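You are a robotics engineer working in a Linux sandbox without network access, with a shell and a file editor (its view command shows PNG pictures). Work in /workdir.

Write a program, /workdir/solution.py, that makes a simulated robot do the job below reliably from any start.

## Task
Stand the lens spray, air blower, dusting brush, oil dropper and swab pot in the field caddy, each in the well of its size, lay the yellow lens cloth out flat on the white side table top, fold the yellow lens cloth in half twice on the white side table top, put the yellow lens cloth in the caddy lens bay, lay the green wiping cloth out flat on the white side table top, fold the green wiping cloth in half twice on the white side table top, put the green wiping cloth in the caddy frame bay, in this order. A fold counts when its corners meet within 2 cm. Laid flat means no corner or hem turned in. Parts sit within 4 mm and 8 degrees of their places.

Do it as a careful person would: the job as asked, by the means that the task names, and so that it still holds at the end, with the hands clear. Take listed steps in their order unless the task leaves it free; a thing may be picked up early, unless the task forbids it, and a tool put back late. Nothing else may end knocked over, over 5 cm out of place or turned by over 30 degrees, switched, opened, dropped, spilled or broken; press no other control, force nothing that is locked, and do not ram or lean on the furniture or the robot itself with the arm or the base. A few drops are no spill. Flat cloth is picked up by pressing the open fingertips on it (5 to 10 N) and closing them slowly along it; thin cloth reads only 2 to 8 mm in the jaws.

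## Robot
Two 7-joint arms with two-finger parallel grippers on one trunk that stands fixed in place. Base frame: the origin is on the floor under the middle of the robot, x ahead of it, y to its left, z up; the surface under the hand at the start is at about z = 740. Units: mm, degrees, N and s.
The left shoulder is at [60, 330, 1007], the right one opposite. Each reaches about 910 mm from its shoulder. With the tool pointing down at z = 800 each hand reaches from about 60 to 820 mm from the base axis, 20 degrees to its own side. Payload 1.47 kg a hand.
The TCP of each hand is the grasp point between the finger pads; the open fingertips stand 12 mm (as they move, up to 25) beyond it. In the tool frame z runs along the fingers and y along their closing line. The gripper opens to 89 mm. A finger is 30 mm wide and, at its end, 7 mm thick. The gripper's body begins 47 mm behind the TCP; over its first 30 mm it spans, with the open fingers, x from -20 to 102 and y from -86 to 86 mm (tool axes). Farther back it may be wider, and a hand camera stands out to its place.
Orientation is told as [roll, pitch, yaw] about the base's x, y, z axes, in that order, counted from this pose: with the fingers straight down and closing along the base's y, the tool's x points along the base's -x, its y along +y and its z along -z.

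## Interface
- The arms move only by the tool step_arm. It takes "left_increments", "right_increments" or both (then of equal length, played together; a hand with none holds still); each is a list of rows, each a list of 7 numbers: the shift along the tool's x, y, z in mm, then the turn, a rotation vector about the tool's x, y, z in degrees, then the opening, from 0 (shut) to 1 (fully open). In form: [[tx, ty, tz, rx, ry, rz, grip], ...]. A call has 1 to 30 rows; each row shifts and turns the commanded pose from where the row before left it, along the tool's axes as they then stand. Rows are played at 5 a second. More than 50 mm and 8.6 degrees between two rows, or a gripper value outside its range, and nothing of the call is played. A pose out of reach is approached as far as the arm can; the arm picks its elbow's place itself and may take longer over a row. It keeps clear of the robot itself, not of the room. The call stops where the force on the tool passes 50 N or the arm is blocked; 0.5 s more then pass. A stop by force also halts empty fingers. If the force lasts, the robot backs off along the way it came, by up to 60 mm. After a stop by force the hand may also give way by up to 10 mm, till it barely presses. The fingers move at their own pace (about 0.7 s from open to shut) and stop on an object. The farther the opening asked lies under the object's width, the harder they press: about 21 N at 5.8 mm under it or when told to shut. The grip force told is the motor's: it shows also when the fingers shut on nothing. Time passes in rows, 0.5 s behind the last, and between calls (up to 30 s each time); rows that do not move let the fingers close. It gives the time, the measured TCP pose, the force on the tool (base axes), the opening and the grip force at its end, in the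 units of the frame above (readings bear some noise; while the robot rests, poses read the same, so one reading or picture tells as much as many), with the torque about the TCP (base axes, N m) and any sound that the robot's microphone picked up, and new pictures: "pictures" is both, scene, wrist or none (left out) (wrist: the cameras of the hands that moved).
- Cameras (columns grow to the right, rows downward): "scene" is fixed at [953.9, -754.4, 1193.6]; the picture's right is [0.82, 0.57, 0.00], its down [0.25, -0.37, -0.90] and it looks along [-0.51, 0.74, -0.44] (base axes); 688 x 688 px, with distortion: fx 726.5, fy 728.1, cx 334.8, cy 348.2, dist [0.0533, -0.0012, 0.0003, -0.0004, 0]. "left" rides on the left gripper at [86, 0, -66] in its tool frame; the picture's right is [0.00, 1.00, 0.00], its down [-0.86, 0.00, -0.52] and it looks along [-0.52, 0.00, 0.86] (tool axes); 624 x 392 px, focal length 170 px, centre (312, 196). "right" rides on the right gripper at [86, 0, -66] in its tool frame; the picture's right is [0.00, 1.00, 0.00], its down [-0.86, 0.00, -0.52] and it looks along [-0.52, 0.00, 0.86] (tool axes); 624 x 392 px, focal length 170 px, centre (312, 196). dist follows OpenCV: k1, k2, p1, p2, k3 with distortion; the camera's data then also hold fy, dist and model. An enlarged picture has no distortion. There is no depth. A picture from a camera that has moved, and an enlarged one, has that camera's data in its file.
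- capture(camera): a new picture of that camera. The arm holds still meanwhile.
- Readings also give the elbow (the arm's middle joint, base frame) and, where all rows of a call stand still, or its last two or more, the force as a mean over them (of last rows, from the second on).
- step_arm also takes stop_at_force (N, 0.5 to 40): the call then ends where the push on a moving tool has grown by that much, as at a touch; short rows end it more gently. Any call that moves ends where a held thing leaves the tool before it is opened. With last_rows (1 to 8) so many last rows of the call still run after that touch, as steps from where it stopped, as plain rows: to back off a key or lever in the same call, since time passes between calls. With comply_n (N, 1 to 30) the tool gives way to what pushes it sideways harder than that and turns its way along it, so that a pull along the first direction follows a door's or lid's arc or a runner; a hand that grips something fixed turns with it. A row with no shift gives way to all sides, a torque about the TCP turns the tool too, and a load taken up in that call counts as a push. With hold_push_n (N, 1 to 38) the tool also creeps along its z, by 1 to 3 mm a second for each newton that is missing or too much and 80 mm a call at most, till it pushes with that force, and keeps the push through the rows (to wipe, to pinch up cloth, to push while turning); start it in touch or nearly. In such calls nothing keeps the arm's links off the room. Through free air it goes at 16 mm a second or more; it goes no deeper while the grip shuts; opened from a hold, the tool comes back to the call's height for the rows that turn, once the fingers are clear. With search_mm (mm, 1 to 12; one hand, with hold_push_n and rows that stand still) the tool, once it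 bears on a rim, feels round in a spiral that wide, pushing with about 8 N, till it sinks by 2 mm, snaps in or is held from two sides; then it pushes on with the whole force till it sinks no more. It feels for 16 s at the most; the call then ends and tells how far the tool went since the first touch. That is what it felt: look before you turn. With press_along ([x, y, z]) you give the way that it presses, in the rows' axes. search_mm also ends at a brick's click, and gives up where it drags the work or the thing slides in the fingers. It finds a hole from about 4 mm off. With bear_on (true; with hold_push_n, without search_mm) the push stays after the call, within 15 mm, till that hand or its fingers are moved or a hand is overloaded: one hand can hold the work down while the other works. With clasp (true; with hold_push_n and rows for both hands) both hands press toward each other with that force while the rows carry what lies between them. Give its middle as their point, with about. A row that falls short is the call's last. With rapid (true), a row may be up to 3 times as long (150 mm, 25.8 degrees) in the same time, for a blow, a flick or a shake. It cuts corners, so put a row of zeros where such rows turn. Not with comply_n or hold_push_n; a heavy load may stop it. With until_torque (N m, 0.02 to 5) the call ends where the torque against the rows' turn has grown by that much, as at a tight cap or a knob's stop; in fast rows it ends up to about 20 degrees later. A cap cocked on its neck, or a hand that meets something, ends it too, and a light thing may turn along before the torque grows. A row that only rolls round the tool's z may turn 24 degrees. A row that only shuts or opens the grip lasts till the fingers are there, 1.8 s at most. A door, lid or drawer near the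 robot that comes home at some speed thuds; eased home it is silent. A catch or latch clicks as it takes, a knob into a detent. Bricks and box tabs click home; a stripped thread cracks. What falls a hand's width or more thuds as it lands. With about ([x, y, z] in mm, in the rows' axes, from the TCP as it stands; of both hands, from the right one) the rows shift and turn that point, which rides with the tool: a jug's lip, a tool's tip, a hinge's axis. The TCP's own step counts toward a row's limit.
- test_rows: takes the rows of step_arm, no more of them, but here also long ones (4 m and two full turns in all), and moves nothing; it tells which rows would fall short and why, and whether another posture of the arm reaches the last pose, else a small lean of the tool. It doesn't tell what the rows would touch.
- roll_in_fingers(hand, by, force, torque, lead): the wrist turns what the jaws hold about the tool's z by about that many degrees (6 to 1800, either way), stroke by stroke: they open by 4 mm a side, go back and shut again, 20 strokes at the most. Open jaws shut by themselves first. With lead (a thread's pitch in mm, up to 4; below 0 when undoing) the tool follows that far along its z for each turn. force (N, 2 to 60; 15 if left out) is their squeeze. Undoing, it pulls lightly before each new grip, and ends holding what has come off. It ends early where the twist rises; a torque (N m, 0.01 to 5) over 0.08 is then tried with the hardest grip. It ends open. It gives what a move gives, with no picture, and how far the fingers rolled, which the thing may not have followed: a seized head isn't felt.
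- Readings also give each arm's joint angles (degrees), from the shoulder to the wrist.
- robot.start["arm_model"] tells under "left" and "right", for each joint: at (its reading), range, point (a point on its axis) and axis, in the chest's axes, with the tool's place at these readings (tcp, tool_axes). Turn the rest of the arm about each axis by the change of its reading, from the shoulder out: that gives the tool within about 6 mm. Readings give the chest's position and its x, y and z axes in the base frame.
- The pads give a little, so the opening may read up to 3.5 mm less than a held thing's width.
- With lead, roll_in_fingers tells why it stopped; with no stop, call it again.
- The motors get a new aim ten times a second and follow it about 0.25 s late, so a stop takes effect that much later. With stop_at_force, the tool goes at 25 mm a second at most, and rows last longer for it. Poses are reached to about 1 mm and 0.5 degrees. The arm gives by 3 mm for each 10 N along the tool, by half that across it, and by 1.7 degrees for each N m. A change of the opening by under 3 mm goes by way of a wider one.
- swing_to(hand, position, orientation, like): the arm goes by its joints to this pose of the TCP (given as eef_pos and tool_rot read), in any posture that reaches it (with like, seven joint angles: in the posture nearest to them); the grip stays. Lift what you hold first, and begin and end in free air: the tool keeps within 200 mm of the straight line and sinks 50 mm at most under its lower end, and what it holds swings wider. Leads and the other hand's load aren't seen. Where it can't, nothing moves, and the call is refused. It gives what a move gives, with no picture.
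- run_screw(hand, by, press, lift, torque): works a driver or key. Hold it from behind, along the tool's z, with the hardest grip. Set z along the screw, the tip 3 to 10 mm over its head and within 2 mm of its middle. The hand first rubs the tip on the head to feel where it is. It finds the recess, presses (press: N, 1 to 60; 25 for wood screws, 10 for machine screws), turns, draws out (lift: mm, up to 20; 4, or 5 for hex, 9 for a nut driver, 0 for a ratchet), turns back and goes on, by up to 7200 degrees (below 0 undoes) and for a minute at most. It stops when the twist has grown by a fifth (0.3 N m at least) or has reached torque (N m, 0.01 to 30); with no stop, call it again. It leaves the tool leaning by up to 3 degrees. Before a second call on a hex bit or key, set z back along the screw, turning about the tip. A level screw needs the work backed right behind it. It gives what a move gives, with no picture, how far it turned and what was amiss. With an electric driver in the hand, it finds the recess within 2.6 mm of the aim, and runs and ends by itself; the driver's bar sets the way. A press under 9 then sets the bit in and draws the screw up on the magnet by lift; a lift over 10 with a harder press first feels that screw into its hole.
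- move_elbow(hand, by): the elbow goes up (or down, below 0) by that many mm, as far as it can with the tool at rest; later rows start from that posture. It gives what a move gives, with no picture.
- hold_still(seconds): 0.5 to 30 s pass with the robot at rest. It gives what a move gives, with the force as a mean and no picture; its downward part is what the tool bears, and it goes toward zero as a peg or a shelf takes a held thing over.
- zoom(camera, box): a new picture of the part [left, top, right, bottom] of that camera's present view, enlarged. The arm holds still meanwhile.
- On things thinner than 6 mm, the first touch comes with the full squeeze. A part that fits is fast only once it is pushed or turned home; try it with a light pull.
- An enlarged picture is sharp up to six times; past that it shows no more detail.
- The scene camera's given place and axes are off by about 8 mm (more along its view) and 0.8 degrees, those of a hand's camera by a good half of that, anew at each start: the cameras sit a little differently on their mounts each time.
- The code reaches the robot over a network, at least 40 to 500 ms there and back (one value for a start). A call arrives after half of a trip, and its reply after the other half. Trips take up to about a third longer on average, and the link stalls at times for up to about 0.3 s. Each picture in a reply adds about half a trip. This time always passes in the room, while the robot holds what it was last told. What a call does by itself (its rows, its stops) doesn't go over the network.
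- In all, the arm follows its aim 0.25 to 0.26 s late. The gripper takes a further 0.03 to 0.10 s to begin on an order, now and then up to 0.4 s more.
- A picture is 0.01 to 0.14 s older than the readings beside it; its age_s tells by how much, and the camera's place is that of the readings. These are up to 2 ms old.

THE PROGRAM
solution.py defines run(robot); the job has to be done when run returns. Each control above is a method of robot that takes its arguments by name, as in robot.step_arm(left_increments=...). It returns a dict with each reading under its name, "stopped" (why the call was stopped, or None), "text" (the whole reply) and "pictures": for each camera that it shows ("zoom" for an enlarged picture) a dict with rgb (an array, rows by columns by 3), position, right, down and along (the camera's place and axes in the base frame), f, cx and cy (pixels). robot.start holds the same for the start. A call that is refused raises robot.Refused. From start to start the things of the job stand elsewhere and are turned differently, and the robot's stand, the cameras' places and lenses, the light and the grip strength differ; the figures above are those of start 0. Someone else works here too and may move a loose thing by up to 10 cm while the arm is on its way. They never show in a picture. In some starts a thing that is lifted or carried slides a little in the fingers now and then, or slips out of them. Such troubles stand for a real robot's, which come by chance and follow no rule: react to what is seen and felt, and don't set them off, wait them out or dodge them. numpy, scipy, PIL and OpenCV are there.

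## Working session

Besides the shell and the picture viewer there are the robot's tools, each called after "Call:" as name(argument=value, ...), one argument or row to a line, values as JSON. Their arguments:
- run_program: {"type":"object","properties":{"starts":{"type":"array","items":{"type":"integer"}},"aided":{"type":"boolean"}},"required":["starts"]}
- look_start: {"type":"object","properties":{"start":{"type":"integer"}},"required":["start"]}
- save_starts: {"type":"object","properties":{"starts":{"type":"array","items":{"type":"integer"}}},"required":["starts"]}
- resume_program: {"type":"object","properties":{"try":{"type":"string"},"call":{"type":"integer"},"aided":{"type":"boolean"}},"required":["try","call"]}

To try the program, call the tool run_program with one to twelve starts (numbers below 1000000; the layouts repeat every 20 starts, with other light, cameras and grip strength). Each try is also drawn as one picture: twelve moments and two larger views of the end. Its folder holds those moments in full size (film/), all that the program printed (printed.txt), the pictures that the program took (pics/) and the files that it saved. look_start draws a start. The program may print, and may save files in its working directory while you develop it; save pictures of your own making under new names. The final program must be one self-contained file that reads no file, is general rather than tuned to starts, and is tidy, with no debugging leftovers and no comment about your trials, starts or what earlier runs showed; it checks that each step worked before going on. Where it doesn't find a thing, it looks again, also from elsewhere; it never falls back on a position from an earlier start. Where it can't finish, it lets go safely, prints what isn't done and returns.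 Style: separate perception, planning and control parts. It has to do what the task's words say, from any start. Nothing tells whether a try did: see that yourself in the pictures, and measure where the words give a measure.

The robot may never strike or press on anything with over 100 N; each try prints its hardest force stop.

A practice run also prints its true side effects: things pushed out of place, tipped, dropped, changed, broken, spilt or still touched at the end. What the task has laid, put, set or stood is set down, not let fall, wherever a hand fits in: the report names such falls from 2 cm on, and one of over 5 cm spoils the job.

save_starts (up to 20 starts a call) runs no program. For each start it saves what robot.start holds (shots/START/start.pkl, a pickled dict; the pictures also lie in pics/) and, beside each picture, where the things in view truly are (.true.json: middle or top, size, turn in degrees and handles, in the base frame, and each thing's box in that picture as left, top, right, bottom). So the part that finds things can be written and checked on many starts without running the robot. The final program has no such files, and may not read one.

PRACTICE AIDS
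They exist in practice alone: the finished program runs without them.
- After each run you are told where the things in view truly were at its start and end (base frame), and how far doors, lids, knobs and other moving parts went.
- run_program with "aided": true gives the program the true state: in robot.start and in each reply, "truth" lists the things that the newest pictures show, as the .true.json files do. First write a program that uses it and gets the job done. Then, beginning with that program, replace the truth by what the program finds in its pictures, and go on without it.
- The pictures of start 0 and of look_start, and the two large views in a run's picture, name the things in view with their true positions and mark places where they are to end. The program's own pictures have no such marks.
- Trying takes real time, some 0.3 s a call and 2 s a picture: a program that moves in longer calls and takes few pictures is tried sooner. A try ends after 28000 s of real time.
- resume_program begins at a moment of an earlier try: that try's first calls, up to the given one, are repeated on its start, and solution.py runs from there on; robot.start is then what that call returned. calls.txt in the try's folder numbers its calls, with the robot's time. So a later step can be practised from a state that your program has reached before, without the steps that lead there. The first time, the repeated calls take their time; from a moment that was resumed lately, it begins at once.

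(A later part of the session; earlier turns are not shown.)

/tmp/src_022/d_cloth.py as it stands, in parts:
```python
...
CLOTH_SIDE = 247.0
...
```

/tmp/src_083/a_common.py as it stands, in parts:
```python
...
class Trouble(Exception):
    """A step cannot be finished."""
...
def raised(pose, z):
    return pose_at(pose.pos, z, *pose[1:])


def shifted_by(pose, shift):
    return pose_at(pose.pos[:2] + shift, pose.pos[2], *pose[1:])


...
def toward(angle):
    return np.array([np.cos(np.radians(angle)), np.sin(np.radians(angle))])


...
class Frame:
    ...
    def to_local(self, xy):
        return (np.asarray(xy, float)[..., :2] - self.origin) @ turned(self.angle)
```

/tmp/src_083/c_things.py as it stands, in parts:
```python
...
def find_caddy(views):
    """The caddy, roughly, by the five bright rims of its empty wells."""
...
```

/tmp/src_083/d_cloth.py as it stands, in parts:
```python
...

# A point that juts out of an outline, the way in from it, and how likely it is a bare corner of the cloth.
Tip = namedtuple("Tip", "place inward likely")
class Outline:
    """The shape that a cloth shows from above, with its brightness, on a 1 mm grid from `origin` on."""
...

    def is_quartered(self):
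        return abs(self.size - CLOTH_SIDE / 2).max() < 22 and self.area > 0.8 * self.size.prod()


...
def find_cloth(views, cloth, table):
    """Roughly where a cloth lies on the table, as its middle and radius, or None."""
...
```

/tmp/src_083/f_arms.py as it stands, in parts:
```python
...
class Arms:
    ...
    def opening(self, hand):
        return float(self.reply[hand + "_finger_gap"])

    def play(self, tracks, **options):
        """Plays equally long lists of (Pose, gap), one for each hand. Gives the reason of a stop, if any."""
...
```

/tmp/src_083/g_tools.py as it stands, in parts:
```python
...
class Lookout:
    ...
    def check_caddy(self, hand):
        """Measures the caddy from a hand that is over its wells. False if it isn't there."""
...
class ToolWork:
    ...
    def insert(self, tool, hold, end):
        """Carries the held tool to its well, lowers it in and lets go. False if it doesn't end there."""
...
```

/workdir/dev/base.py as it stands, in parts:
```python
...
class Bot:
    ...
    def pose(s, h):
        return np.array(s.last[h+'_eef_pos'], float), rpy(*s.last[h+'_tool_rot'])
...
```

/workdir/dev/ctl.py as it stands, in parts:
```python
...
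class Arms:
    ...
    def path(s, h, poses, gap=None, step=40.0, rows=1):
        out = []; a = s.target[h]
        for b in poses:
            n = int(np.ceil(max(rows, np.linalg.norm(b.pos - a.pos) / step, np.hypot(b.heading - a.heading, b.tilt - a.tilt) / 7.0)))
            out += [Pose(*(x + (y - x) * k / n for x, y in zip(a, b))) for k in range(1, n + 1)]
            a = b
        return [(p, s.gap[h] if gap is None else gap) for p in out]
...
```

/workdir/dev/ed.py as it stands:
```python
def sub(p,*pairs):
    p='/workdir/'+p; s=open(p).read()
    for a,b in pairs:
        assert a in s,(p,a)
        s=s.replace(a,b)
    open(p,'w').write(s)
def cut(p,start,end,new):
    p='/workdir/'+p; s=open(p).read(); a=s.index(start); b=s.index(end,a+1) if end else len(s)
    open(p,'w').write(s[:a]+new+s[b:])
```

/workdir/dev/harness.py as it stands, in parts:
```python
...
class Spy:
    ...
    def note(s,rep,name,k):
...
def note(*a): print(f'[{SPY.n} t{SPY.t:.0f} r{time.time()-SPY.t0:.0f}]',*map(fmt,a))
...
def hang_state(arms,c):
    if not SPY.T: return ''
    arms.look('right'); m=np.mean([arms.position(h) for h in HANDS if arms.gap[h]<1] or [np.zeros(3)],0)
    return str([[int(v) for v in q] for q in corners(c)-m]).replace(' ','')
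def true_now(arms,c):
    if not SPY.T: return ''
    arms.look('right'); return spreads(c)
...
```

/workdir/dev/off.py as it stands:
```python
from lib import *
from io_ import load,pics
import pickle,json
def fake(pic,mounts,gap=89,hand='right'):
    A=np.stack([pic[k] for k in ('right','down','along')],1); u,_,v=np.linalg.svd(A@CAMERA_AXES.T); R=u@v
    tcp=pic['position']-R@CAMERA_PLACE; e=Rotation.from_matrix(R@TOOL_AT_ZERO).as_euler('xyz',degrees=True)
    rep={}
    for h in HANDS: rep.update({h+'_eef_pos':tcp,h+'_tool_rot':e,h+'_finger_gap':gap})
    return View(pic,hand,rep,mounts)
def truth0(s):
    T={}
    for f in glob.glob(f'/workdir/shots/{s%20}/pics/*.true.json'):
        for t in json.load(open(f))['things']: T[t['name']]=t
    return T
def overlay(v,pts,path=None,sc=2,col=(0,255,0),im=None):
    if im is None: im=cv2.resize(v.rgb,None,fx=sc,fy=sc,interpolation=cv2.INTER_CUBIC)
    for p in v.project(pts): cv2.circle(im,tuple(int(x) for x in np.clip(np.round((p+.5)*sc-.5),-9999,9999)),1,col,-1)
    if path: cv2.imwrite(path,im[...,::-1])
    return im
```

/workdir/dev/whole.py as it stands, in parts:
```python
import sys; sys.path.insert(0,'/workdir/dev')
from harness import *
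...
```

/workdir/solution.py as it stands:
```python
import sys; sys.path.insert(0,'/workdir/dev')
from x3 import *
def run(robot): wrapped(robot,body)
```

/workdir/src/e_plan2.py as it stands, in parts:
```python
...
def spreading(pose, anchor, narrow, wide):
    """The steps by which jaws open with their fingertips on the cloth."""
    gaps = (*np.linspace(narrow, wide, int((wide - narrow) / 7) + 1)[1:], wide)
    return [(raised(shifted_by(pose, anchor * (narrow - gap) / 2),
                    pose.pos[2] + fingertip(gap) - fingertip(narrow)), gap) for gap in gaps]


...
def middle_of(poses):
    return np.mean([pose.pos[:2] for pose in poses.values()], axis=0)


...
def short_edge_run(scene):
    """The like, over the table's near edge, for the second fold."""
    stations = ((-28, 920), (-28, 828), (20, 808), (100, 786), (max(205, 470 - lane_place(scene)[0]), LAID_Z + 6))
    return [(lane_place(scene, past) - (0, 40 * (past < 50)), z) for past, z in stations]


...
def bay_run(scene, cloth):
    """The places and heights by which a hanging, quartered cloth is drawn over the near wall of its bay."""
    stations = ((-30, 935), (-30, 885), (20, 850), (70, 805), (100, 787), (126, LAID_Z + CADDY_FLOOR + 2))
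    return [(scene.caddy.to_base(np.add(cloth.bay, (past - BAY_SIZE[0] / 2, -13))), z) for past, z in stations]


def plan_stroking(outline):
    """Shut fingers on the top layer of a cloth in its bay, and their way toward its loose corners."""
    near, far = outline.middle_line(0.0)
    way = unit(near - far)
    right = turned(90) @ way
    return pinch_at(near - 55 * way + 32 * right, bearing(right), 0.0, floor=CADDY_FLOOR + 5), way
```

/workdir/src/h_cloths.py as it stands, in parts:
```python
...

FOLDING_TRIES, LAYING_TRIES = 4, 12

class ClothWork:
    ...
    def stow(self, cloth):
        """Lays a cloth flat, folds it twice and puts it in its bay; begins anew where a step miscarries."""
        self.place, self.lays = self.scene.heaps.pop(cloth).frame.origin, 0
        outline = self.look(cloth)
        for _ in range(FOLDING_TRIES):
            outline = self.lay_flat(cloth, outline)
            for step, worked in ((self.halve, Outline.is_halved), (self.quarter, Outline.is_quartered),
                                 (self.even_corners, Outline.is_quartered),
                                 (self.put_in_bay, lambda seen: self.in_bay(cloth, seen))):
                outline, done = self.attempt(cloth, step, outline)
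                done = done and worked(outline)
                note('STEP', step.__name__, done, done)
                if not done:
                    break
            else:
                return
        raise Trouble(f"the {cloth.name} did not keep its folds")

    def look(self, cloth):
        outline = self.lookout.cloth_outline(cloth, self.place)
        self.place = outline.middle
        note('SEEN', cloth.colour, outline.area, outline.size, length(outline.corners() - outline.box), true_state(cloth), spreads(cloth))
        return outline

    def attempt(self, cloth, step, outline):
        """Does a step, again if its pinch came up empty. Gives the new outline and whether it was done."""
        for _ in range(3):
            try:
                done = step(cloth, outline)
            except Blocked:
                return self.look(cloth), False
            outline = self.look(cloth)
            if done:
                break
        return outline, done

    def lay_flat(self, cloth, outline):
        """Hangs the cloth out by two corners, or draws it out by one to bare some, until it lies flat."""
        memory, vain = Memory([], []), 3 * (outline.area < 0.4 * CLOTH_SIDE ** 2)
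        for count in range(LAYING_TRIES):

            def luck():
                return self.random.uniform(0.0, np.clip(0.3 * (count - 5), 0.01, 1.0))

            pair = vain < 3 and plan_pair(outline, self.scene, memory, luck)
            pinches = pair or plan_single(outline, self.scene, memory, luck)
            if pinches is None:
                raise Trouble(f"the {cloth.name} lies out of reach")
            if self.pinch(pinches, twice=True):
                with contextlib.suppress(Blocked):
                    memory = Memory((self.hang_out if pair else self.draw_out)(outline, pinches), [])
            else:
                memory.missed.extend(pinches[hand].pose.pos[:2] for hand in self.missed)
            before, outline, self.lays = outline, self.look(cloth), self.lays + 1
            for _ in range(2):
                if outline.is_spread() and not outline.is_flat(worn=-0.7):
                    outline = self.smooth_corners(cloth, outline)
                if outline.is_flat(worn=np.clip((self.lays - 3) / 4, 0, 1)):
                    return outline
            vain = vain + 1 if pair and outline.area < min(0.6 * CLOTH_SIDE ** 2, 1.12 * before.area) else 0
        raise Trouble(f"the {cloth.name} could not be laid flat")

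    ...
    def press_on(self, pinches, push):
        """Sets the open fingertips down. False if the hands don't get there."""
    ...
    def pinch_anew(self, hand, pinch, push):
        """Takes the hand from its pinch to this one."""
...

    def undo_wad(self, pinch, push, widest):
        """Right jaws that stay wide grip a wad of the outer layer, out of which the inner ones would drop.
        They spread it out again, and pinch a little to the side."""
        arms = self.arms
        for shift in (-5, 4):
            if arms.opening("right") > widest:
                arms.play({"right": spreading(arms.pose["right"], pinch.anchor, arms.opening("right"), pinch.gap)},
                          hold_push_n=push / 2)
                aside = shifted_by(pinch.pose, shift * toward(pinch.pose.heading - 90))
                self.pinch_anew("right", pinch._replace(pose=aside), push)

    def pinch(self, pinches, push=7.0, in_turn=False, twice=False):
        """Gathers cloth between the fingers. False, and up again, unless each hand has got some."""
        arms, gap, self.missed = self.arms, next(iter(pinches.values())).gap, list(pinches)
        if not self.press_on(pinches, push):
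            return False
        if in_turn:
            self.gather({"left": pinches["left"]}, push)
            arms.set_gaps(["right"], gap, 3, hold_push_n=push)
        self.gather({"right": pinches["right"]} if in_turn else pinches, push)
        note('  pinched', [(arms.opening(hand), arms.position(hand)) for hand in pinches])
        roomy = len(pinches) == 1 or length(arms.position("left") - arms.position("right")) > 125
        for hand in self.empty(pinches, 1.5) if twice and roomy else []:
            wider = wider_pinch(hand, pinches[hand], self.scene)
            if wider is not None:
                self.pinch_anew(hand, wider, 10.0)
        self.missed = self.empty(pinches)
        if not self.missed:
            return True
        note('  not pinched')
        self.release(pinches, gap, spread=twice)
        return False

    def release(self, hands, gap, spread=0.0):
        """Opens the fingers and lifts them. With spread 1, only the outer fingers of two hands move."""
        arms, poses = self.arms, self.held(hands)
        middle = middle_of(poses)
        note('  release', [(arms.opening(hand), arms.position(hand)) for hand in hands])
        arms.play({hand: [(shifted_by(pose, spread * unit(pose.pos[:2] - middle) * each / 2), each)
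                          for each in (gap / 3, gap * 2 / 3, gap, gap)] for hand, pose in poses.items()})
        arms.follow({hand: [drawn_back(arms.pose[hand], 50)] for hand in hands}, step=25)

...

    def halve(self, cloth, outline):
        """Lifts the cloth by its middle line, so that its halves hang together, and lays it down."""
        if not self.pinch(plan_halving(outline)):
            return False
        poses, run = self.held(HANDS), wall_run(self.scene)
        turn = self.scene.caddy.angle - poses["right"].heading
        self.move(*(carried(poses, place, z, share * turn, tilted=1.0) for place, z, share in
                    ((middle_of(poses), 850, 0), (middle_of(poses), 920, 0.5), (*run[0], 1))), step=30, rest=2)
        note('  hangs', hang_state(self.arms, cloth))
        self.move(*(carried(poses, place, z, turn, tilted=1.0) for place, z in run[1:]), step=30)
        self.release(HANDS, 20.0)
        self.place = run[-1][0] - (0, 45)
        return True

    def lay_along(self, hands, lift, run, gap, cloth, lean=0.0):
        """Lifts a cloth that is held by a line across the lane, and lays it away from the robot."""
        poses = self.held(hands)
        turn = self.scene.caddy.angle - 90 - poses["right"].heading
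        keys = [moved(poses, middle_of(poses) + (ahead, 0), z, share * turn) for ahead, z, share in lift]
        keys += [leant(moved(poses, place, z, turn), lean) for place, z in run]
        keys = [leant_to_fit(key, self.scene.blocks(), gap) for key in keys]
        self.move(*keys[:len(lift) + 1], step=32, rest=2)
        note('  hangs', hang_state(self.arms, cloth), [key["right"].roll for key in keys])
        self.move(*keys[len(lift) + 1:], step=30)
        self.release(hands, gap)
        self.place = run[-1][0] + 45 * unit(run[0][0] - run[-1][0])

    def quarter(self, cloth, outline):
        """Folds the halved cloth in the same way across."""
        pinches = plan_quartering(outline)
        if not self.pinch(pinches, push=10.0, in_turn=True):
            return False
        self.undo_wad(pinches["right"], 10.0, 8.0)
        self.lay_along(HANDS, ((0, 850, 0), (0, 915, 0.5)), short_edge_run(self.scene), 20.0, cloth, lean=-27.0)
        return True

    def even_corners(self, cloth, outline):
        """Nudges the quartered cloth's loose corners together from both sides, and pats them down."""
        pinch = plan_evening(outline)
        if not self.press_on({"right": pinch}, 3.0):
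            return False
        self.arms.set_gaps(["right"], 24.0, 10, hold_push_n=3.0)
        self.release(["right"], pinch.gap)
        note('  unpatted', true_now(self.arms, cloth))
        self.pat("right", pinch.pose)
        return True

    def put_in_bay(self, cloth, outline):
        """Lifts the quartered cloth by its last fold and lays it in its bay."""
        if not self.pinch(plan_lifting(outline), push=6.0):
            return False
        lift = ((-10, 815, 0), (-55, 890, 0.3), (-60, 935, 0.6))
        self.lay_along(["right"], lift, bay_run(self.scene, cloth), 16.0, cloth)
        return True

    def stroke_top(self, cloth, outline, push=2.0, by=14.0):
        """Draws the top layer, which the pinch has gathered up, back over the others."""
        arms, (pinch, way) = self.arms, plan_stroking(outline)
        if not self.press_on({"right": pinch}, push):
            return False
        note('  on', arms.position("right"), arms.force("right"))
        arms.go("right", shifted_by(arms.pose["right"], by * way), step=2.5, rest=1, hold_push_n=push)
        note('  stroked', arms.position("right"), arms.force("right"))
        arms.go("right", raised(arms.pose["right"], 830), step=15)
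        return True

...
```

```bash
cd /workdir; cp -r src /tmp/src_084; cat > /tmp/e85.py <<'E'
import sys; sys.path.insert(0,'/workdir/dev')
from ed import sub,cut
H='src/h_cloths.py'; P='src/e_plan2.py'
sub(H,('FOLDING_TRIES, LAYING_TRIES = 4, 12','''LAYING_TRIES = 30

# For each try at folding, the widest outline that passes on the table and in the bay. Layers that lie
# askew widen it. The later tries ask for less, since a cloth creases with handling.
WIDEST_FOLDS = ((135.5, 140.5),) * 3 + ((138.5, 143.0),) + ((QUARTER_LIMIT, QUARTER_LIMIT),) * 2'''))
cut(H,'        for _ in range(FOLDING_TRIES):','    def look(self','''        for limits in WIDEST_FOLDS:
            outline = self.lay_flat(cloth, outline)
            for name, step, worked in self.folding_steps(cloth, *limits):
                outline, done = self.attempt(cloth, step, outline)
                note('STEP', step.__name__, done, done)
                if not (done and worked(outline)):
                    print(f"The {cloth.name} is not neat after {name}: it measures {outline.size.round()} mm.")
                    break
            else:
                print(f"The {cloth.name} lies in its bay and measures {outline.size.round()} mm.")
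                return
        raise Trouble(f"the {cloth.name} did not keep its folds")

    def folding_steps(self, cloth, on_table, in_bay):
        """What is done to a flat cloth, each step with the check of the outline that it leaves."""
        return (("the first fold", self.halve, Outline.is_halved),
                ("the second fold", self.quarter, Outline.is_quartered),
                ("evening its corners", self.even_corners, lambda seen: seen.is_quartered(on_table)),
                ("the way to its bay", functools.partial(self.put_in_bay, cloth),
                 lambda seen: seen.is_quartered(in_bay) and self.lies_in_bay(cloth, seen)),
                ("stroking it", self.stroke_top,
                 lambda seen: seen.is_quartered() and self.lies_in_bay(cloth, seen)))

''')
sub(H,("note('STEP', step.__name__, done, done)","note('STEP', name, done, done)"),
 ('done = step(cloth, outline)','done = step(outline)'),
 ('def halve(self, cloth, outline):','def halve(self, outline):'),
 ("        note('  hangs', hang_state(self.arms, cloth))\n",""),
 ('def lay_along(self, hands, lift, run, gap, cloth, lean=0.0):','def lay_along(self, hands, lift, run, gap, lean=0.0):'),
 ('''        note('  hangs', hang_state(self.arms, cloth), [key["right"].roll for key in keys])\n''',''),
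 ('def quarter(self, cloth, outline):','def quarter(self, outline):'),
 ('''        self.lay_along(HANDS, ((0, 850, 0), (0, 915, 0.5)), short_edge_run(self.scene), 20.0, cloth, lean=-27.0)''',
  '''        lift = ((0, 850, 0), (0, 915, 0.5))
        self.lay_along(HANDS, lift, short_edge_run(self.scene), 20.0, lean=-27.0)'''),
 ('def even_corners(self, cloth, outline):','def even_corners(self, outline):'),
 ("        note('  unpatted', true_now(self.arms, cloth))\n",""),
 ('bay_run(self.scene, cloth), 16.0, cloth)','bay_run(self.scene, cloth), 16.0)'),
 ('''            if pinches is None:
                raise Trouble(f"the {cloth.name} lies out of reach")
            if self.pinch(pinches, twice=True):''','''            if pinches is None:
                self.place = self.lookout.find_cloth(cloth)[0]
            elif self.pinch(pinches, twice=True):'''),
 ('''        middle = middle_of(poses)
        note('  release\'''','''        middle, gap = middle_of(poses), max(gap, max(map(arms.opening, hands)) + 14)
        note('  release\''''),
 ('self.undo_wad(pinches["right"], 10.0, 8.0)','self.undo_wad(pinches["right"], 10.0)'),
 ('def undo_wad(self, pinch, push, widest):','def undo_wad(self, pinch, push):'),
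)
cut(H,'        for shift in (-5, 4):','    def pinch(self','''        for shift in (-5, 4):
            gap = arms.opening("right")
            if gap > WAD_GAP:
                steps = spreading(arms.pose["right"], pinch.anchor, gap, pinch.gap)
                arms.play({"right": steps}, hold_push_n=push / 2)
                aside = shifted_by(pinch.pose, shift * toward(pinch.pose.heading - 90))
                self.pinch_anew("right", pinch._replace(pose=aside), push)

''')
sub(H,('LAYING_TRIES = 30\n','LAYING_TRIES, WAD_GAP = 30, 8.0\n'))
cut(H,'    def stroke_top(',None,'''    def stroke_top(self, outline):
        """Draws the top layer, which the pinch has gathered up, back over the others."""
        arms, (pinch, way) = self.arms, plan_stroking(outline)
        if not self.press_on({"right": pinch}, 4.0):
            return False
        arms.go("right", shifted_by(arms.pose["right"], 17 * way), step=2.5, rest=1, hold_push_n=4.0)
        arms.go("right", raised(arms.pose["right"], 830), step=15)
        return True

    def lies_in_bay(self, cloth, outline):
        if not self.lookout.check_caddy("right"):
            self.lookout.find_caddy()
        return bool((abs(self.scene.caddy.to_local(outline.rim) - cloth.bay) < BAY_SIZE / 2 + 10).all())
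''')
sub('src/d_cloth.py',('''    def is_quartered(self):
        return abs(self.size - CLOTH_SIDE / 2).max() < 22 and self.area > 0.8 * self.size.prod()''',
'''    def is_quartered(self, widest=QUARTER_LIMIT):
        return (self.size[0] > CLOTH_SIDE / 2 - 12 and self.size[1] < widest
                and self.area > 0.8 * self.size.prod())'''),
('# A point that juts out','QUARTER_LIMIT = CLOTH_SIDE / 2 + 22\n\n# A point that juts out'))
E
python3 /tmp/e85.py; python3 dev/build.py /tmp/sol.py; python3 -m pyflakes /tmp/sol.py 2>&1 | head; awk 'length>110{print FILENAME":"FNR": "length}' /tmp/sol.py | wc -l;  awk 'length>114{print FNR": "$0}' /tmp/sol.py; sed -n 1,60p /tmp/sol.py
```

```text
2241 lines; longest 121
python3.13: No module named pyflakes
14
795:         overhang = min(self.table.to_local(self.caddy.to_base(box_corners(CADDY_SIZE)))[:, 1].min() - 515, -beside)
1307:     stations = ((-35, TABLE_Z + drop + 50), (-35, low), (20, max(low - 40, 805)), (0.75 * drop, 793), (end, LAID_Z - 2))
1438:         while 0 < reach_margin(hand, shifted_by(pose, back)) - reach_margin(hand, pose) and reach_margin(hand, pose) < 8:
1841:                                   for turn in np.arange(count) * 360 / count * (count / 2 + 1) % 360 + radius * 20]
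2018:         keys = [moved(poses, place, z) for place, z in ((middle_of(poses), 960), (self.place, 960), (self.place, 785))]
"""Packs the field caddy: five tools into their wells, two cloths laid flat, folded and stowed.

The file has four parts: what is known beforehand, perception, planning and control. The job
itself, which strings them together, comes last. Units are mm, degrees, N and s, in the base frame.
"""
import contextlib
import functools
import itertools
import re
from collections import namedtuple

import cv2
import numpy as np
from scipy import ndimage
from scipy.optimize import least_squares, minimize
from scipy.spatial.transform import Rotation

# ======================================================================================
# Known shapes and small helpers
# ======================================================================================

HANDS = ("left", "right")
SHOULDER = {"left": np.array([60.0, 330.0, 1007.0]), "right": np.array([60.0, -330.0, 1007.0])}
FULL_GAP = 89.0
UP = np.array([0.0, 0.0, 1.0])
TOOL_AT_ZERO = np.diag([-1.0, 1.0, -1.0])

# The hand cameras, in tool axes.
CAMERA_PLACE = np.array([86.0, 0.0, -66.0])
CAMERA_AXES = np.array([[0.0, 1.0, 0.0], [-0.856, 0.0, -0.518], [-0.518, 0.0, 0.856]]).T
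CAMERA_FOCAL, PICTURE_SIZE = 170.0, np.array([624.0, 392.0])

TABLE_Z = 740.0
TABLE_SIZE = np.array([570.0, 763.0])

# The caddy, in its own frame: x along it toward the wells, heights over the table.
CADDY_SIZE = np.array([456.0, 182.0])
CADDY_FLOOR, CADDY_RIM, CADDY_WALL = 4.0, 30.0, 34.0
BAY_SIZE = np.array([162.0, 176.0])

# profile: (height, radius) from the foot up; paint: (up to this height, colour);
# well: its middle in the caddy; hold: height of the TCP and how far it stays behind the axis;
# width: between the jaws; balance: the height at which it is taken when it has fallen over.
Tool = namedtuple("Tool", "name profile paint well well_radius hold width balance")
TOOLS = (
    Tool("lens spray", ((0, 16), (67, 16), (75, 9.5), (85, 9.5), (85.1, 6.5), (99, 6.5)),
         ((28, "white"), (58, "sky"), (99, "white")), (128.0, 0.0), 17.0, (62.0, 8.0), 32.0, 45.0),
    Tool("air blower", ((0, 19), (28, 19), (44, 22), (56, 22), (70, 17), (78, 6), (118, 2)),
         ((78, "red"), (118, "dark")), (192.0, 43.0), 20.0, (62.0, 8.0), 44.0, 48.0),
    Tool("dusting brush", ((0, 12), (58, 12), (82, 14.5), (88, 10), (90, 4)),
         ((46, "tan"), (58, "white"), (90, "dark")), (128.0, 60.0), 13.0, (59.0, 14.0), 24.0, 40.0),
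    Tool("oil dropper", ((0, 8), (42, 8), (45, 5), (54, 5), (54.1, 2.5), (64, 1.6)),
         ((45, "orange"), (64, "dark")), (128.0, -60.0), 9.0, (58.0, 3.0), 16.0, 34.0),
    Tool("swab pot", ((0, 24), (68, 24), (68.1, 25), (80, 25)),
         ((68, "blue"), (80, "white")), (192.0, -43.0), 25.0, (75.0, 5.0), 50.0, 45.0),
)

# bay: its middle in the caddy.
Cloth = namedtuple("Cloth", "name colour bay")
CLOTHS = (Cloth("yellow lens cloth", "yellow", (-144.0, 0.0)),
```

```bash
cd /workdir; cat dev/lib.py; sed -n 1,200p dev/harness.py | cut -c1-220; cat dev/fake.py | cut -c1-200 | head -50
```

```text
import glob, time
for _f in sorted(glob.glob('/workdir/src/*.py')):
    exec(compile(open(_f).read(), _f, 'exec'))
np.set_printoptions(suppress=True,precision=2,linewidth=160)
import lib, pickle, traceback, os
from lib import *
class Spy:
    def __init__(s,robot):
        s.r=robot; s.start=robot.start; s.Refused=robot.Refused; s.T={}; s.log=[]; s.n=0; s.t=0; s.t0=time.time(); s.note(robot.start,'start',{})
    def note(s,rep,name,k):
        for t in rep.get('truth',[]): s.T[t['name']]=t
        s.t=rep.get('t',s.t)
        pics={c:{a:b for a,b in p.items() if a!='rgb'} for c,p in rep.get('pictures',{}).items()}
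        s.log.append(dict(n=s.n,name=name,args={a:b for a,b in k.items() if 'incre' not in a},rep={a:b for a,b in rep.items() if a not in('pictures','arm_model')},pics=pics))
        if rep.get('stopped') and 'as was asked' not in rep['stopped']: print(f'  [{s.n}] STOP:',rep['stopped'][:160])
        for l in rep['text'].split('\n'):
            if name!='start' and not l.startswith(('left_','right_','chest','t:')) and 'joints allow' not in l and 'stopped in' not in l and 'times; it has' not in l and 'mean' not in l and 'so far' not in l and l.strip(
        return rep
    def __getattr__(s,n):
        def f(**k):
            rep=getattr(s.r,n)(**k); s.n+=1
            return s.note(rep,n,k)
        return f
SPY=None
def fmt(a):
    if isinstance(a,(float,np.floating)): return '%.2f'%a
    if isinstance(a,np.ndarray): return str(np.round(a,1).tolist()).replace(' ','')
    if isinstance(a,dict): return ' '.join(f'{k}:{fmt(v)}' for k,v in a.items())
    if isinstance(a,(tuple,list)): return '('+' '.join(fmt(v) for v in a)+')'
    return str(a)
def note(*a): print(f'[{SPY.n} t{SPY.t:.0f} r{time.time()-SPY.t0:.0f}]',*map(fmt,a))
def truth(thing,n=2): return np.array(SPY.T.get(thing.name,{}).get('centre',[np.nan]*3)[:n])
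def truth_tilt(thing): return SPY.T.get(thing.name,{}).get('tilt')
def corners(cloth): return np.array(SPY.T.get(cloth.name,{}).get('own_corners',[[np.nan]*3]*4))
def true_state(cloth):
    t=SPY.T.get(cloth.name)
    return '' if t is None else f"open {t['lies_open']} top {t['top_z']} "+str([[int(v) for v in c] for c in t['own_corners']]).replace(' ','')
def spreads(cloth):
    C=corners(cloth)
    if np.isnan(C).any(): return ''
    D=length(C[:,None]-C); X=length((C[:,None]-C)[...,:2]); t=SPY.T[cloth.name]['lies_open']
    if D.max()<90: return 'SP %.0f/%.0f'%(X.max(),D.max())
    return 'PAIRS %.0f'%np.sort(D,1)[:,1].max() if t<.6 and np.sort(D,1)[:,1].max()<60 else ''
def hang_state(arms,c):
    if not SPY.T: return ''
    arms.look('right'); m=np.mean([arms.position(h) for h in HANDS if arms.gap[h]<1] or [np.zeros(3)],0)
    return str([[int(v) for v in q] for q in corners(c)-m]).replace(' ','')
def true_now(arms,c):
    if not SPY.T: return ''
    arms.look('right'); return spreads(c)
lib.true_now=true_now; lib.hang_state=hang_state
lib.spreads=spreads
lib.note,lib.truth,lib.truth_tilt,lib.corners,lib.true_state=note,truth,truth_tilt,corners,true_state
def wrapped(robot,body,quiet=True):
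    global SPY
    SPY=Spy(robot); made=[]
    if 'arm_model' not in robot.start: robot.start['arm_model']=pickle.load(open('/workdir/shots/0/start.pkl','rb'))['arm_model']
    robot.start.setdefault('chest position',[0,0,1007.2]); init=Arms.__init__
    def hook(s,r): init(s,r); made.append(s)
    Arms.__init__=hook
    try: body(SPY)
    except Exception: traceback.print_exc(file=__import__('sys').stdout)
    pickle.dump(dict(log=SPY.log,mounts=made[0].mounts if made else None),open('log.pkl','wb'))
    note('END'); print(' '*600)
    if quiet: print(' '*2100)
from off import *
import lib
lib.truth=lambda *a:0; lib.truth_tilt=lambda *a:0; lib.true_state=lambda *a:''; lib.corners=lambda *a:np.zeros((4,3)); lib.spreads=lambda *a:0; lib.hang_state=lambda *a:0; lib.true_now=lambda *a:0
class Fake:
    class Refused(Exception): pass
    def __init__(s,n):
        s.start=pickle.load(open(f'/workdir/shots/{n}/start.pkl','rb')); s.M={h:ArmModel(s.start,h) for h in HANDS}
        s.q={h:np.array(s.start[h+'_joint angles'],float) for h in HANDS}; s.p={h:read_pose(s.start,h) for h in HANDS}; s.gap={h:89. for h in HANDS}; s.n=0; s.maxy=0; s.warn=[]
    def rep(s,stopped=None):
        s.n+=1; r=dict(stopped=stopped,pictures={},text='')
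        for h in HANDS:
            r.update({h+'_eef_pos':s.p[h][0].copy(),h+'_tool_rot':Rotation.from_matrix(s.p[h][1]@TOOL_AT_ZERO).as_euler('xyz',degrees=True),h+'_finger_gap':max(s.gap[h],1.5),h+'_force':[0,0,0],h+'_joi
        return r
    def step_arm(s,left_increments=(),right_increments=(),**k):
        if left_increments and right_increments: assert len(left_increments)==len(right_increments)
        for i in range(max(len(left_increments),len(right_increments))):
            assert i<30
            for h,rows in (('left',left_increments),('right',right_increments)):
                if rows:
                    r=np.array(rows[i]); assert length(r[:3])<=50 and length(r[3:6])<=8.6 and 0<=r[6]<=1
                    p,R=s.p[h]; s.p[h]=(p+R@r[:3],R@Rotation.from_rotvec(r[3:6],degrees=True).as_matrix()); s.gap[h]=r[6]*89
                    for f in (.3,.5,1,1): s.q[h]=s.q[h]+f*s.M[h].step_to(s.q[h],*s.p[h])[0]
                    P,_,t,_=s.M[h].links(s.q[h]); lo,hi=np.transpose(s.M[h].joints['range'])
                    if length(t-s.p[h][0])>3 or (s.q[h]<lo).any() or (s.q[h]>hi).any(): s.warn.append((s.n,h,np.round(s.p[h][0]),np.round(s.q[h])))
                    if h=='right': s.ml=min(getattr(s,'ml',99),s.M[h].lean(s.q[h])); s.j6=min(getattr(s,'j6',99),s.q[h][5])
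                    if h=='left': s.maxy=max(s.maxy,P[3,1])
            if k.get('stop_at_force')==2 and length(s.p['left'][0]-s.p['right'][0])>228: return s.rep('force')
        return s.rep()
    def swing_to(s,hand,position,orientation,like):
        q=np.array(like,float)
        for _ in range(60):
            st,idle=s.M[hand].step_to(q,*s.p[hand]); q=q+.5*st+.3*idle*(idle@(np.array(like)-q))
        for _ in range(5): q=q+s.M[hand].step_to(q,*s.p[hand])[0]
        s.q[hand]=q; return s.rep()
    def move_elbow(s,hand,by):
        M=s.M[hand]; z=M.links(s.q[hand])[0][3,2]+by; c=[M.with_lean(s.q[hand],g) for g in range(15,75,5)]
        s.q[hand]=min(c,key=lambda q:abs(M.links(q)[0][3,2]-z)); return s.rep()
def poly(pts):
    pts=np.array(pts,float); o=pts.min(0)-20; c=np.round(pts-o).astype(np.int32)[:,::-1]; m=np.zeros((500,500),np.uint8); cv2.fillPoly(m,[c],1)
    return Outline(cv2.findContours(m,cv2.RETR_EXTERNAL,cv2.CHAIN_APPROX_NONE)[0][0],np.full(m.shape,100,np.float32),o)
```

```bash
cd /workdir && python3 dev/build.py /tmp/sol.py && wc -l /tmp/sol.py && awk 'length>114 {print FILENAME": "FNR": "length}' /tmp/sol.py && cat dev/build.py && cat src/i_job.py
```

```text
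2241 lines; longest 121
2241 /tmp/sol.py
/tmp/sol.py: 795: 115
/tmp/sol.py: 1307: 120
/tmp/sol.py: 1438: 121
/tmp/sol.py: 1841: 115
/tmp/sol.py: 2018: 119
import glob,re,sys,ast
parts=[''.join(l for l in open(f) if 'note(' not in l).strip('\n') for f in sorted(glob.glob('/workdir/src/*.py'))]
s='\n\n\n'.join(parts)+'\n'; s=re.sub(r'\n{4,}','\n\n\n',s); ast.parse(s)
open(sys.argv[1] if len(sys.argv)>1 else '/workdir/solution.py','w').write(s); print(s.count('\n'),'lines; longest',max(map(len,s.split('\n'))))


# ======================================================================================
# The job
# ======================================================================================

def clear_hands(arms, lookout, tools):
    """Sets down whatever a hand still holds, and parks both hands."""
    for hand in HANDS:
        if arms.gap[hand] < arms.opening(hand) - 1.0:
            tools.give_up_load(hand)
    lookout.visit(FULL_GAP / 2, "none", **PARK)


def run(robot):
    arms = Arms(robot)
    lookout = Lookout(arms)
    tools, cloths = ToolWork(arms, lookout), ClothWork(arms, lookout)
    steps = [("look over the table", lookout.first_look),
             ("stand the five tools in their wells", tools.stand_in_wells)]
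    steps += [(f"lay flat, fold and stow the {cloth.name}", functools.partial(cloths.stow, cloth))
              for cloth in CLOTHS]
    try:
        while steps:
            steps[0][1]()
            print("Done:", steps.pop(0)[0])
    except (Trouble, robot.Refused) as trouble:
        print("Stopped:", trouble)
        for name, _ in steps:
            print("Not done:", name)
    clear_hands(arms, lookout, tools)
```

```bash
cd /workdir && cat src/h_cloths.py
```

```text
# ======================================================================================
# Control: laying out, folding and stowing the cloths
# ======================================================================================

LAYING_TRIES, WAD_GAP = 30, 8.0

# For each try at folding, the widest outline that passes on the table and in the bay. Layers that lie
# askew widen it. The later tries ask for less, since a cloth creases with handling.
WIDEST_FOLDS = ((135.5, 140.5),) * 3 + ((138.5, 143.0),) + ((QUARTER_LIMIT, QUARTER_LIMIT),) * 2


class ClothWork:
    """Every move hangs a cloth from the fingers and lays it down along a slope, so that it trails flat."""

    def __init__(self, arms, lookout):
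        self.arms, self.lookout, self.scene = arms, lookout, lookout.scene
        self.random = np.random.default_rng(0)
        self.place, self.missed, self.lays = None, [], 0

    def stow(self, cloth):
        """Lays a cloth flat, folds it twice and puts it in its bay; begins anew where a step miscarries."""
        self.place, self.lays = self.scene.heaps.pop(cloth).frame.origin, 0
        outline = self.look(cloth)
        for limits in WIDEST_FOLDS:
            outline = self.lay_flat(cloth, outline)
            for name, step, worked in self.folding_steps(cloth, *limits):
                outline, done = self.attempt(cloth, step, outline)
                note('STEP', name, done, done)
                if not (done and worked(outline)):
                    print(f"The {cloth.name} is not neat after {name}: it measures {outline.size.round()} mm.")
                    break
            else:
                print(f"The {cloth.name} lies in its bay and measures {outline.size.round()} mm.")
                return
        raise Trouble(f"the {cloth.name} did not keep its folds")

    def folding_steps(self, cloth, on_table, in_bay):
        """What is done to a flat cloth, each step with the check of the outline that it leaves."""
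        return (("the first fold", self.halve, Outline.is_halved),
                ("the second fold", self.quarter, Outline.is_quartered),
                ("evening its corners", self.even_corners, lambda seen: seen.is_quartered(on_table)),
                ("the way to its bay", functools.partial(self.put_in_bay, cloth),
                 lambda seen: seen.is_quartered(in_bay) and self.lies_in_bay(cloth, seen)),
                ("stroking it", self.stroke_top,
                 lambda seen: seen.is_quartered() and self.lies_in_bay(cloth, seen)))

    def look(self, cloth):
        outline = self.lookout.cloth_outline(cloth, self.place)
        self.place = outline.middle
        note('SEEN', cloth.colour, outline.area, outline.size, length(outline.corners() - outline.box), true_state(cloth), spreads(cloth))
        return outline

    def attempt(self, cloth, step, outline):
        """Does a step, again if its pinch came up empty. Gives the new outline and whether it was done."""
        for _ in range(3):
            try:
                done = step(outline)
            except Blocked:
                return self.look(cloth), False
            outline = self.look(cloth)
            if done:
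                break
        return outline, done

    def lay_flat(self, cloth, outline):
        """Hangs the cloth out by two corners, or draws it out by one to bare some, until it lies flat."""
        memory, vain = Memory([], []), 3 * (outline.area < 0.4 * CLOTH_SIDE ** 2)
        for count in range(LAYING_TRIES):

            def luck():
                return self.random.uniform(0.0, np.clip(0.3 * (count - 5), 0.01, 1.0))

            pair = vain < 3 and plan_pair(outline, self.scene, memory, luck)
            pinches = pair or plan_single(outline, self.scene, memory, luck)
            if pinches is None:
                self.place = self.lookout.find_cloth(cloth)[0]
            elif self.pinch(pinches, twice=True):
                with contextlib.suppress(Blocked):
                    memory = Memory((self.hang_out if pair else self.draw_out)(outline, pinches), [])
            else:
                memory.missed.extend(pinches[hand].pose.pos[:2] for hand in self.missed)
            before, outline, self.lays = outline, self.look(cloth), self.lays + 1
            for _ in range(2):
                if outline.is_spread() and not outline.is_flat(worn=-0.7):
                    outline = self.smooth_corners(cloth, outline)
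                if outline.is_flat(worn=np.clip((self.lays - 3) / 4, 0, 1)):
                    return outline
            vain = vain + 1 if pair and outline.area < min(0.6 * CLOTH_SIDE ** 2, 1.12 * before.area) else 0
        raise Trouble(f"the {cloth.name} could not be laid flat")

    def smooth_corners(self, cloth, outline):
        """Strokes the short corners outward: one finger holds the cloth down, and the other one skims
        it as the jaws open."""
        arms, missing = self.arms, outline.corners() - outline.box
        short = length(missing) > max(11, 0.6 * length(missing).max())
        for corner, way in zip(outline.box[short], unit(missing[short])):
            hand, pinch = plan_smoothing(corner, unit(unit(outline.middle - corner) + 1.2 * way), self.scene)
            note('  smooth', hand, corner)
            if hand and self.press_on({hand: pinch}, 5.0):
                arms.play({hand: spreading(arms.pose[hand], pinch.anchor, pinch.gap, 86.0)}, hold_push_n=5.0)
                arms.go(hand, raised(arms.pose[hand], 850))
        return self.look(cloth) if short.any() else outline

    def empty(self, hands, least=0.85):
        return [hand for hand in hands if self.arms.opening(hand) < least]

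    def held(self, hands):
        return {hand: self.arms.pose[hand] for hand in hands}

    def move(self, *keys, **options):
        """Takes the hands through these sets of poses, and on to the last if the cloth slips on the way.
        If they meet something, they lay the cloth down in the lane instead."""
        routes = {hand: [key[hand] for key in keys] for hand in keys[0]}
        for _ in range(3):
            stopped = self.arms.follow(routes, eased=True, **options)
            if not stopped:
                return
            if "left the tool" not in stopped:
                break
            routes = {hand: route[-1:] for hand, route in routes.items()}
        poses, self.place = self.held(routes), lane_place(self.scene, 150, 460)
        keys = [moved(poses, place, z) for place, z in ((middle_of(poses), 960), (self.place, 960), (self.place, 785))]
        self.arms.follow({hand: [key[hand] for key in keys] for hand in poses}, eased=True)
        self.release(poses, CORNER_GAP)
        raise Blocked

    def press_on(self, pinches, push):
        """Sets the open fingertips down. False if the hands don't get there."""
        arms, gap = self.arms, next(iter(pinches.values())).gap
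        if len(pinches) == 1:
            self.lookout.free_hand(*pinches)
        arms.follow({hand: [arms.lifted(hand, 900), within_reach(hand, raised(pinch.pose, 900))]
                     for hand, pinch in pinches.items()}, gap=gap)
        arms.follow({hand: [raised(pinch.pose, 810), raised(pinch.pose, pinch.pose.pos[2] + 18), pinch.pose]
                     for hand, pinch in pinches.items()}, rest=1)
        if not all(arms.reached(hand, pinch.pose) for hand, pinch in pinches.items()):
            note('  not reached', [arms.position(hand) - pinch.pose.pos for hand, pinch in pinches.items()])
            return False
        arms.set_gaps(pinches, gap, 3, hold_push_n=push)
        return True

    def gather(self, pinches, push):
        """Shuts the fingers slowly while they press on the cloth."""
        arms = self.arms
        for _ in range(3):
            wide = max(map(arms.opening, pinches))
            gaps = [*np.linspace(wide, 8, int(wide / 5) + 1)[1:], 0.0, 0.0, 0.0, 0.0]
            arms.play({hand: sweep(arms.pose[hand], pinch, wide, gaps) for hand, pinch in pinches.items()},
                      hold_push_n=push)
            if not arms.reply["stopped"] or max(map(arms.opening, pinches)) < 6.0:
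                return
            note('  late', [arms.opening(hand) for hand in pinches])

    def pinch_anew(self, hand, pinch, push):
        """Takes the hand from its pinch to this one."""
        arms, over = self.arms, raised(pinch.pose, pinch.pose.pos[2] + 22)
        arms.go(hand, raised(arms.pose[hand], over.pos[2]), gap=pinch.gap, step=8)
        arms.go(hand, over, pinch.pose, rest=1)
        arms.set_gaps([hand], pinch.gap, 3, hold_push_n=push)
        self.gather({hand: pinch}, push)
        note('  again', hand, arms.opening(hand))

    def undo_wad(self, pinch, push):
        """Right jaws that stay wide grip a wad of the outer layer, out of which the inner ones would drop.
        They spread it out again, and pinch a little to the side."""
        arms = self.arms
        for shift in (-5, 4):
            gap = arms.opening("right")
            if gap > WAD_GAP:
                steps = spreading(arms.pose["right"], pinch.anchor, gap, pinch.gap)
                arms.play({"right": steps}, hold_push_n=push / 2)
                aside = shifted_by(pinch.pose, shift * toward(pinch.pose.heading - 90))
                self.pinch_anew("right", pinch._replace(pose=aside), push)

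    def pinch(self, pinches, push=7.0, in_turn=False, twice=False):
        """Gathers cloth between the fingers. False, and up again, unless each hand has got some."""
        arms, gap, self.missed = self.arms, next(iter(pinches.values())).gap, list(pinches)
        if not self.press_on(pinches, push):
            return False
        if in_turn:
            self.gather({"left": pinches["left"]}, push)
            arms.set_gaps(["right"], gap, 3, hold_push_n=push)
        self.gather({"right": pinches["right"]} if in_turn else pinches, push)
        note('  pinched', [(arms.opening(hand), arms.position(hand)) for hand in pinches])
        roomy = len(pinches) == 1 or length(arms.position("left") - arms.position("right")) > 125
        for hand in self.empty(pinches, 1.5) if twice and roomy else []:
            wider = wider_pinch(hand, pinches[hand], self.scene)
            if wider is not None:
                self.pinch_anew(hand, wider, 10.0)
        self.missed = self.empty(pinches)
        if not self.missed:
            return True
        note('  not pinched')
        self.release(pinches, gap, spread=twice)
        return False

    def release(self, hands, gap, spread=0.0):
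        """Opens the fingers and lifts them. With spread 1, only the outer fingers of two hands move."""
        arms, poses = self.arms, self.held(hands)
        middle, gap = middle_of(poses), max(gap, max(map(arms.opening, hands)) + 14)
        note('  release', [(arms.opening(hand), arms.position(hand)) for hand in hands])
        arms.play({hand: [(shifted_by(pose, spread * unit(pose.pos[:2] - middle) * each / 2), each)
                          for each in (gap / 3, gap * 2 / 3, gap, gap)] for hand, pose in poses.items()})
        arms.follow({hand: [drawn_back(arms.pose[hand], 50)] for hand in hands}, step=25)

    def pat(self, hand, pose):
        """Presses down, with the nearly shut fingers, what they have just gathered."""
        self.arms.go(hand, raised(pose, 835), raised(pose, 835), raised(pose, 795), gap=12.0, step=14)
        self.arms.go(hand, raised(pose, 762), stop_at_force=4.0)
        self.arms.go(hand, raised(pose, 830))

    def draw_out(self, outline, pinches):
        """Lifts a heap by one tip and lays it, tip first, across the lane. Gives where that ends up."""
        (hand, pinch), near = next(iter(pinches.items())), lane_place(self.scene, 30, 310)
        start, end = near + (((10, 200), (260, -80)) if hand == "left" else ((20, -100), (270, 60)))
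        while reach_margin(hand, pose_at(end, 820, bearing(end - SHOULDER[hand][:2]))) < 25:
            start, end = start - (10, 0), end - (10, 0)
        poses = self.held(pinches)
        heading = pinch.pose.heading + bearing(start - end) - bearing(pinch.anchor)
        turn = easy_heading(hand, (start + end) / 2, heading) - poses[hand].heading
        self.move(carried(poses, (poses[hand].pos[:2] + outline.middle) / 2, max(900, poses[hand].pos[2])),
                  carried(poses, (outline.middle + start) / 2, 1060, turn / 2),
                  carried(poses, start, 1130, turn), rest=1)
        self.move(carried(poses, start + 0.1 * (end - start), 1090, turn),
                  carried(poses, end + 0.1 * (start - end), 790, turn), carried(poses, end, LAID_Z, turn))
        self.release(pinches, CORNER_GAP)
        self.place = (start + end) / 2
        return [end]

    def hang_out(self, outline, pinches):
        """Lifts a cloth by two tips, draws the hem between them taut and lays it along the lane.
        Gives where they end up."""
        arms, poses = self.arms, self.held(HANDS)
        left, right = (poses[hand].pos[:2] for hand in HANDS)
        middle, turn = (left + right) / 2, wrap(90 - bearing(left - right))
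        away = trails_toward_robot(outline, left, right)
        run = edge_run(self.scene, 235, 300) if away else homeward_run(self.scene)
        start = lane_place(self.scene, 60, 340) if away else run[0][0]
        self.move(carried(poses, (middle + outline.middle) / 2, 880, 0.2 * turn, tilted=1.0),
                  carried(poses, middle + 0.7 * (start - middle), 1020, 0.7 * turn, tilted=0.6),
                  carried(poses, start, 1040, turn), rest=2)
        taut = carried(poses, start, 1040, turn, max(230, length(left - right)))
        arms.follow({hand: [pose] for hand, pose in taut.items()}, step=3, stop_at_force=2.0)
        span = length((arms.position("left") - arms.position("right"))[:2]) - 6
        note('  span', length(left - right), span, turn, 'away' if away else 'home', [arms.opening(hand) for hand in HANDS])
        holding = [hand for hand in HANDS if hand not in self.empty(HANDS)]
        if len(holding) == 1:
            self.lookout.free_hand(*holding)
            return self.draw_out(outline, {hand: pinches[hand] for hand in holding})
        self.move(*(carried(poses, place + (0, max(span / 2 - 90, 0)), z, turn, span) for place, z in run))
        held = [arms.position(hand)[:2] for hand in HANDS]
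        self.release(HANDS, CORNER_GAP, spread=1.0)
        self.place = run[-1][0] + 110 * unit(start - run[-1][0])
        return held

    def halve(self, outline):
        """Lifts the cloth by its middle line, so that its halves hang together, and lays it down."""
        if not self.pinch(plan_halving(outline)):
            return False
        poses, run = self.held(HANDS), wall_run(self.scene)
        turn = self.scene.caddy.angle - poses["right"].heading
        self.move(*(carried(poses, place, z, share * turn, tilted=1.0) for place, z, share in
                    ((middle_of(poses), 850, 0), (middle_of(poses), 920, 0.5), (*run[0], 1))), step=30, rest=2)
        self.move(*(carried(poses, place, z, turn, tilted=1.0) for place, z in run[1:]), step=30)
        self.release(HANDS, 20.0)
        self.place = run[-1][0] - (0, 45)
        return True

    def lay_along(self, hands, lift, run, gap, lean=0.0):
        """Lifts a cloth that is held by a line across the lane, and lays it away from the robot."""
        poses = self.held(hands)
        turn = self.scene.caddy.angle - 90 - poses["right"].heading
        keys = [moved(poses, middle_of(poses) + (ahead, 0), z, share * turn) for ahead, z, share in lift]
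        keys += [leant(moved(poses, place, z, turn), lean) for place, z in run]
        keys = [leant_to_fit(key, self.scene.blocks(), gap) for key in keys]
        self.move(*keys[:len(lift) + 1], step=32, rest=2)
        self.move(*keys[len(lift) + 1:], step=30)
        self.release(hands, gap)
        self.place = run[-1][0] + 45 * unit(run[0][0] - run[-1][0])

    def quarter(self, outline):
        """Folds the halved cloth in the same way across."""
        pinches = plan_quartering(outline)
        if not self.pinch(pinches, push=10.0, in_turn=True):
            return False
        self.undo_wad(pinches["right"], 10.0)
        lift = ((0, 850, 0), (0, 915, 0.5))
        self.lay_along(HANDS, lift, short_edge_run(self.scene), 20.0, lean=-27.0)
        return True

    def even_corners(self, outline):
        """Nudges the quartered cloth's loose corners together from both sides, and pats them down."""
        pinch = plan_evening(outline)
        if not self.press_on({"right": pinch}, 3.0):
            return False
        self.arms.set_gaps(["right"], 24.0, 10, hold_push_n=3.0)
        self.release(["right"], pinch.gap)
        self.pat("right", pinch.pose)
        return True

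    def put_in_bay(self, cloth, outline):
        """Lifts the quartered cloth by its last fold and lays it in its bay."""
        if not self.pinch(plan_lifting(outline), push=6.0):
            return False
        lift = ((-10, 815, 0), (-55, 890, 0.3), (-60, 935, 0.6))
        self.lay_along(["right"], lift, bay_run(self.scene, cloth), 16.0)
        return True

    def stroke_top(self, outline):
        """Draws the top layer, which the pinch has gathered up, back over the others."""
        arms, (pinch, way) = self.arms, plan_stroking(outline)
        if not self.press_on({"right": pinch}, 4.0):
            return False
        arms.go("right", shifted_by(arms.pose["right"], 17 * way), step=2.5, rest=1, hold_push_n=4.0)
        arms.go("right", raised(arms.pose["right"], 830), step=15)
        return True

    def lies_in_bay(self, cloth, outline):
        if not self.lookout.check_caddy("right"):
            self.lookout.find_caddy()
        return bool((abs(self.scene.caddy.to_local(outline.rim) - cloth.bay) < BAY_SIZE / 2 + 10).all())
```

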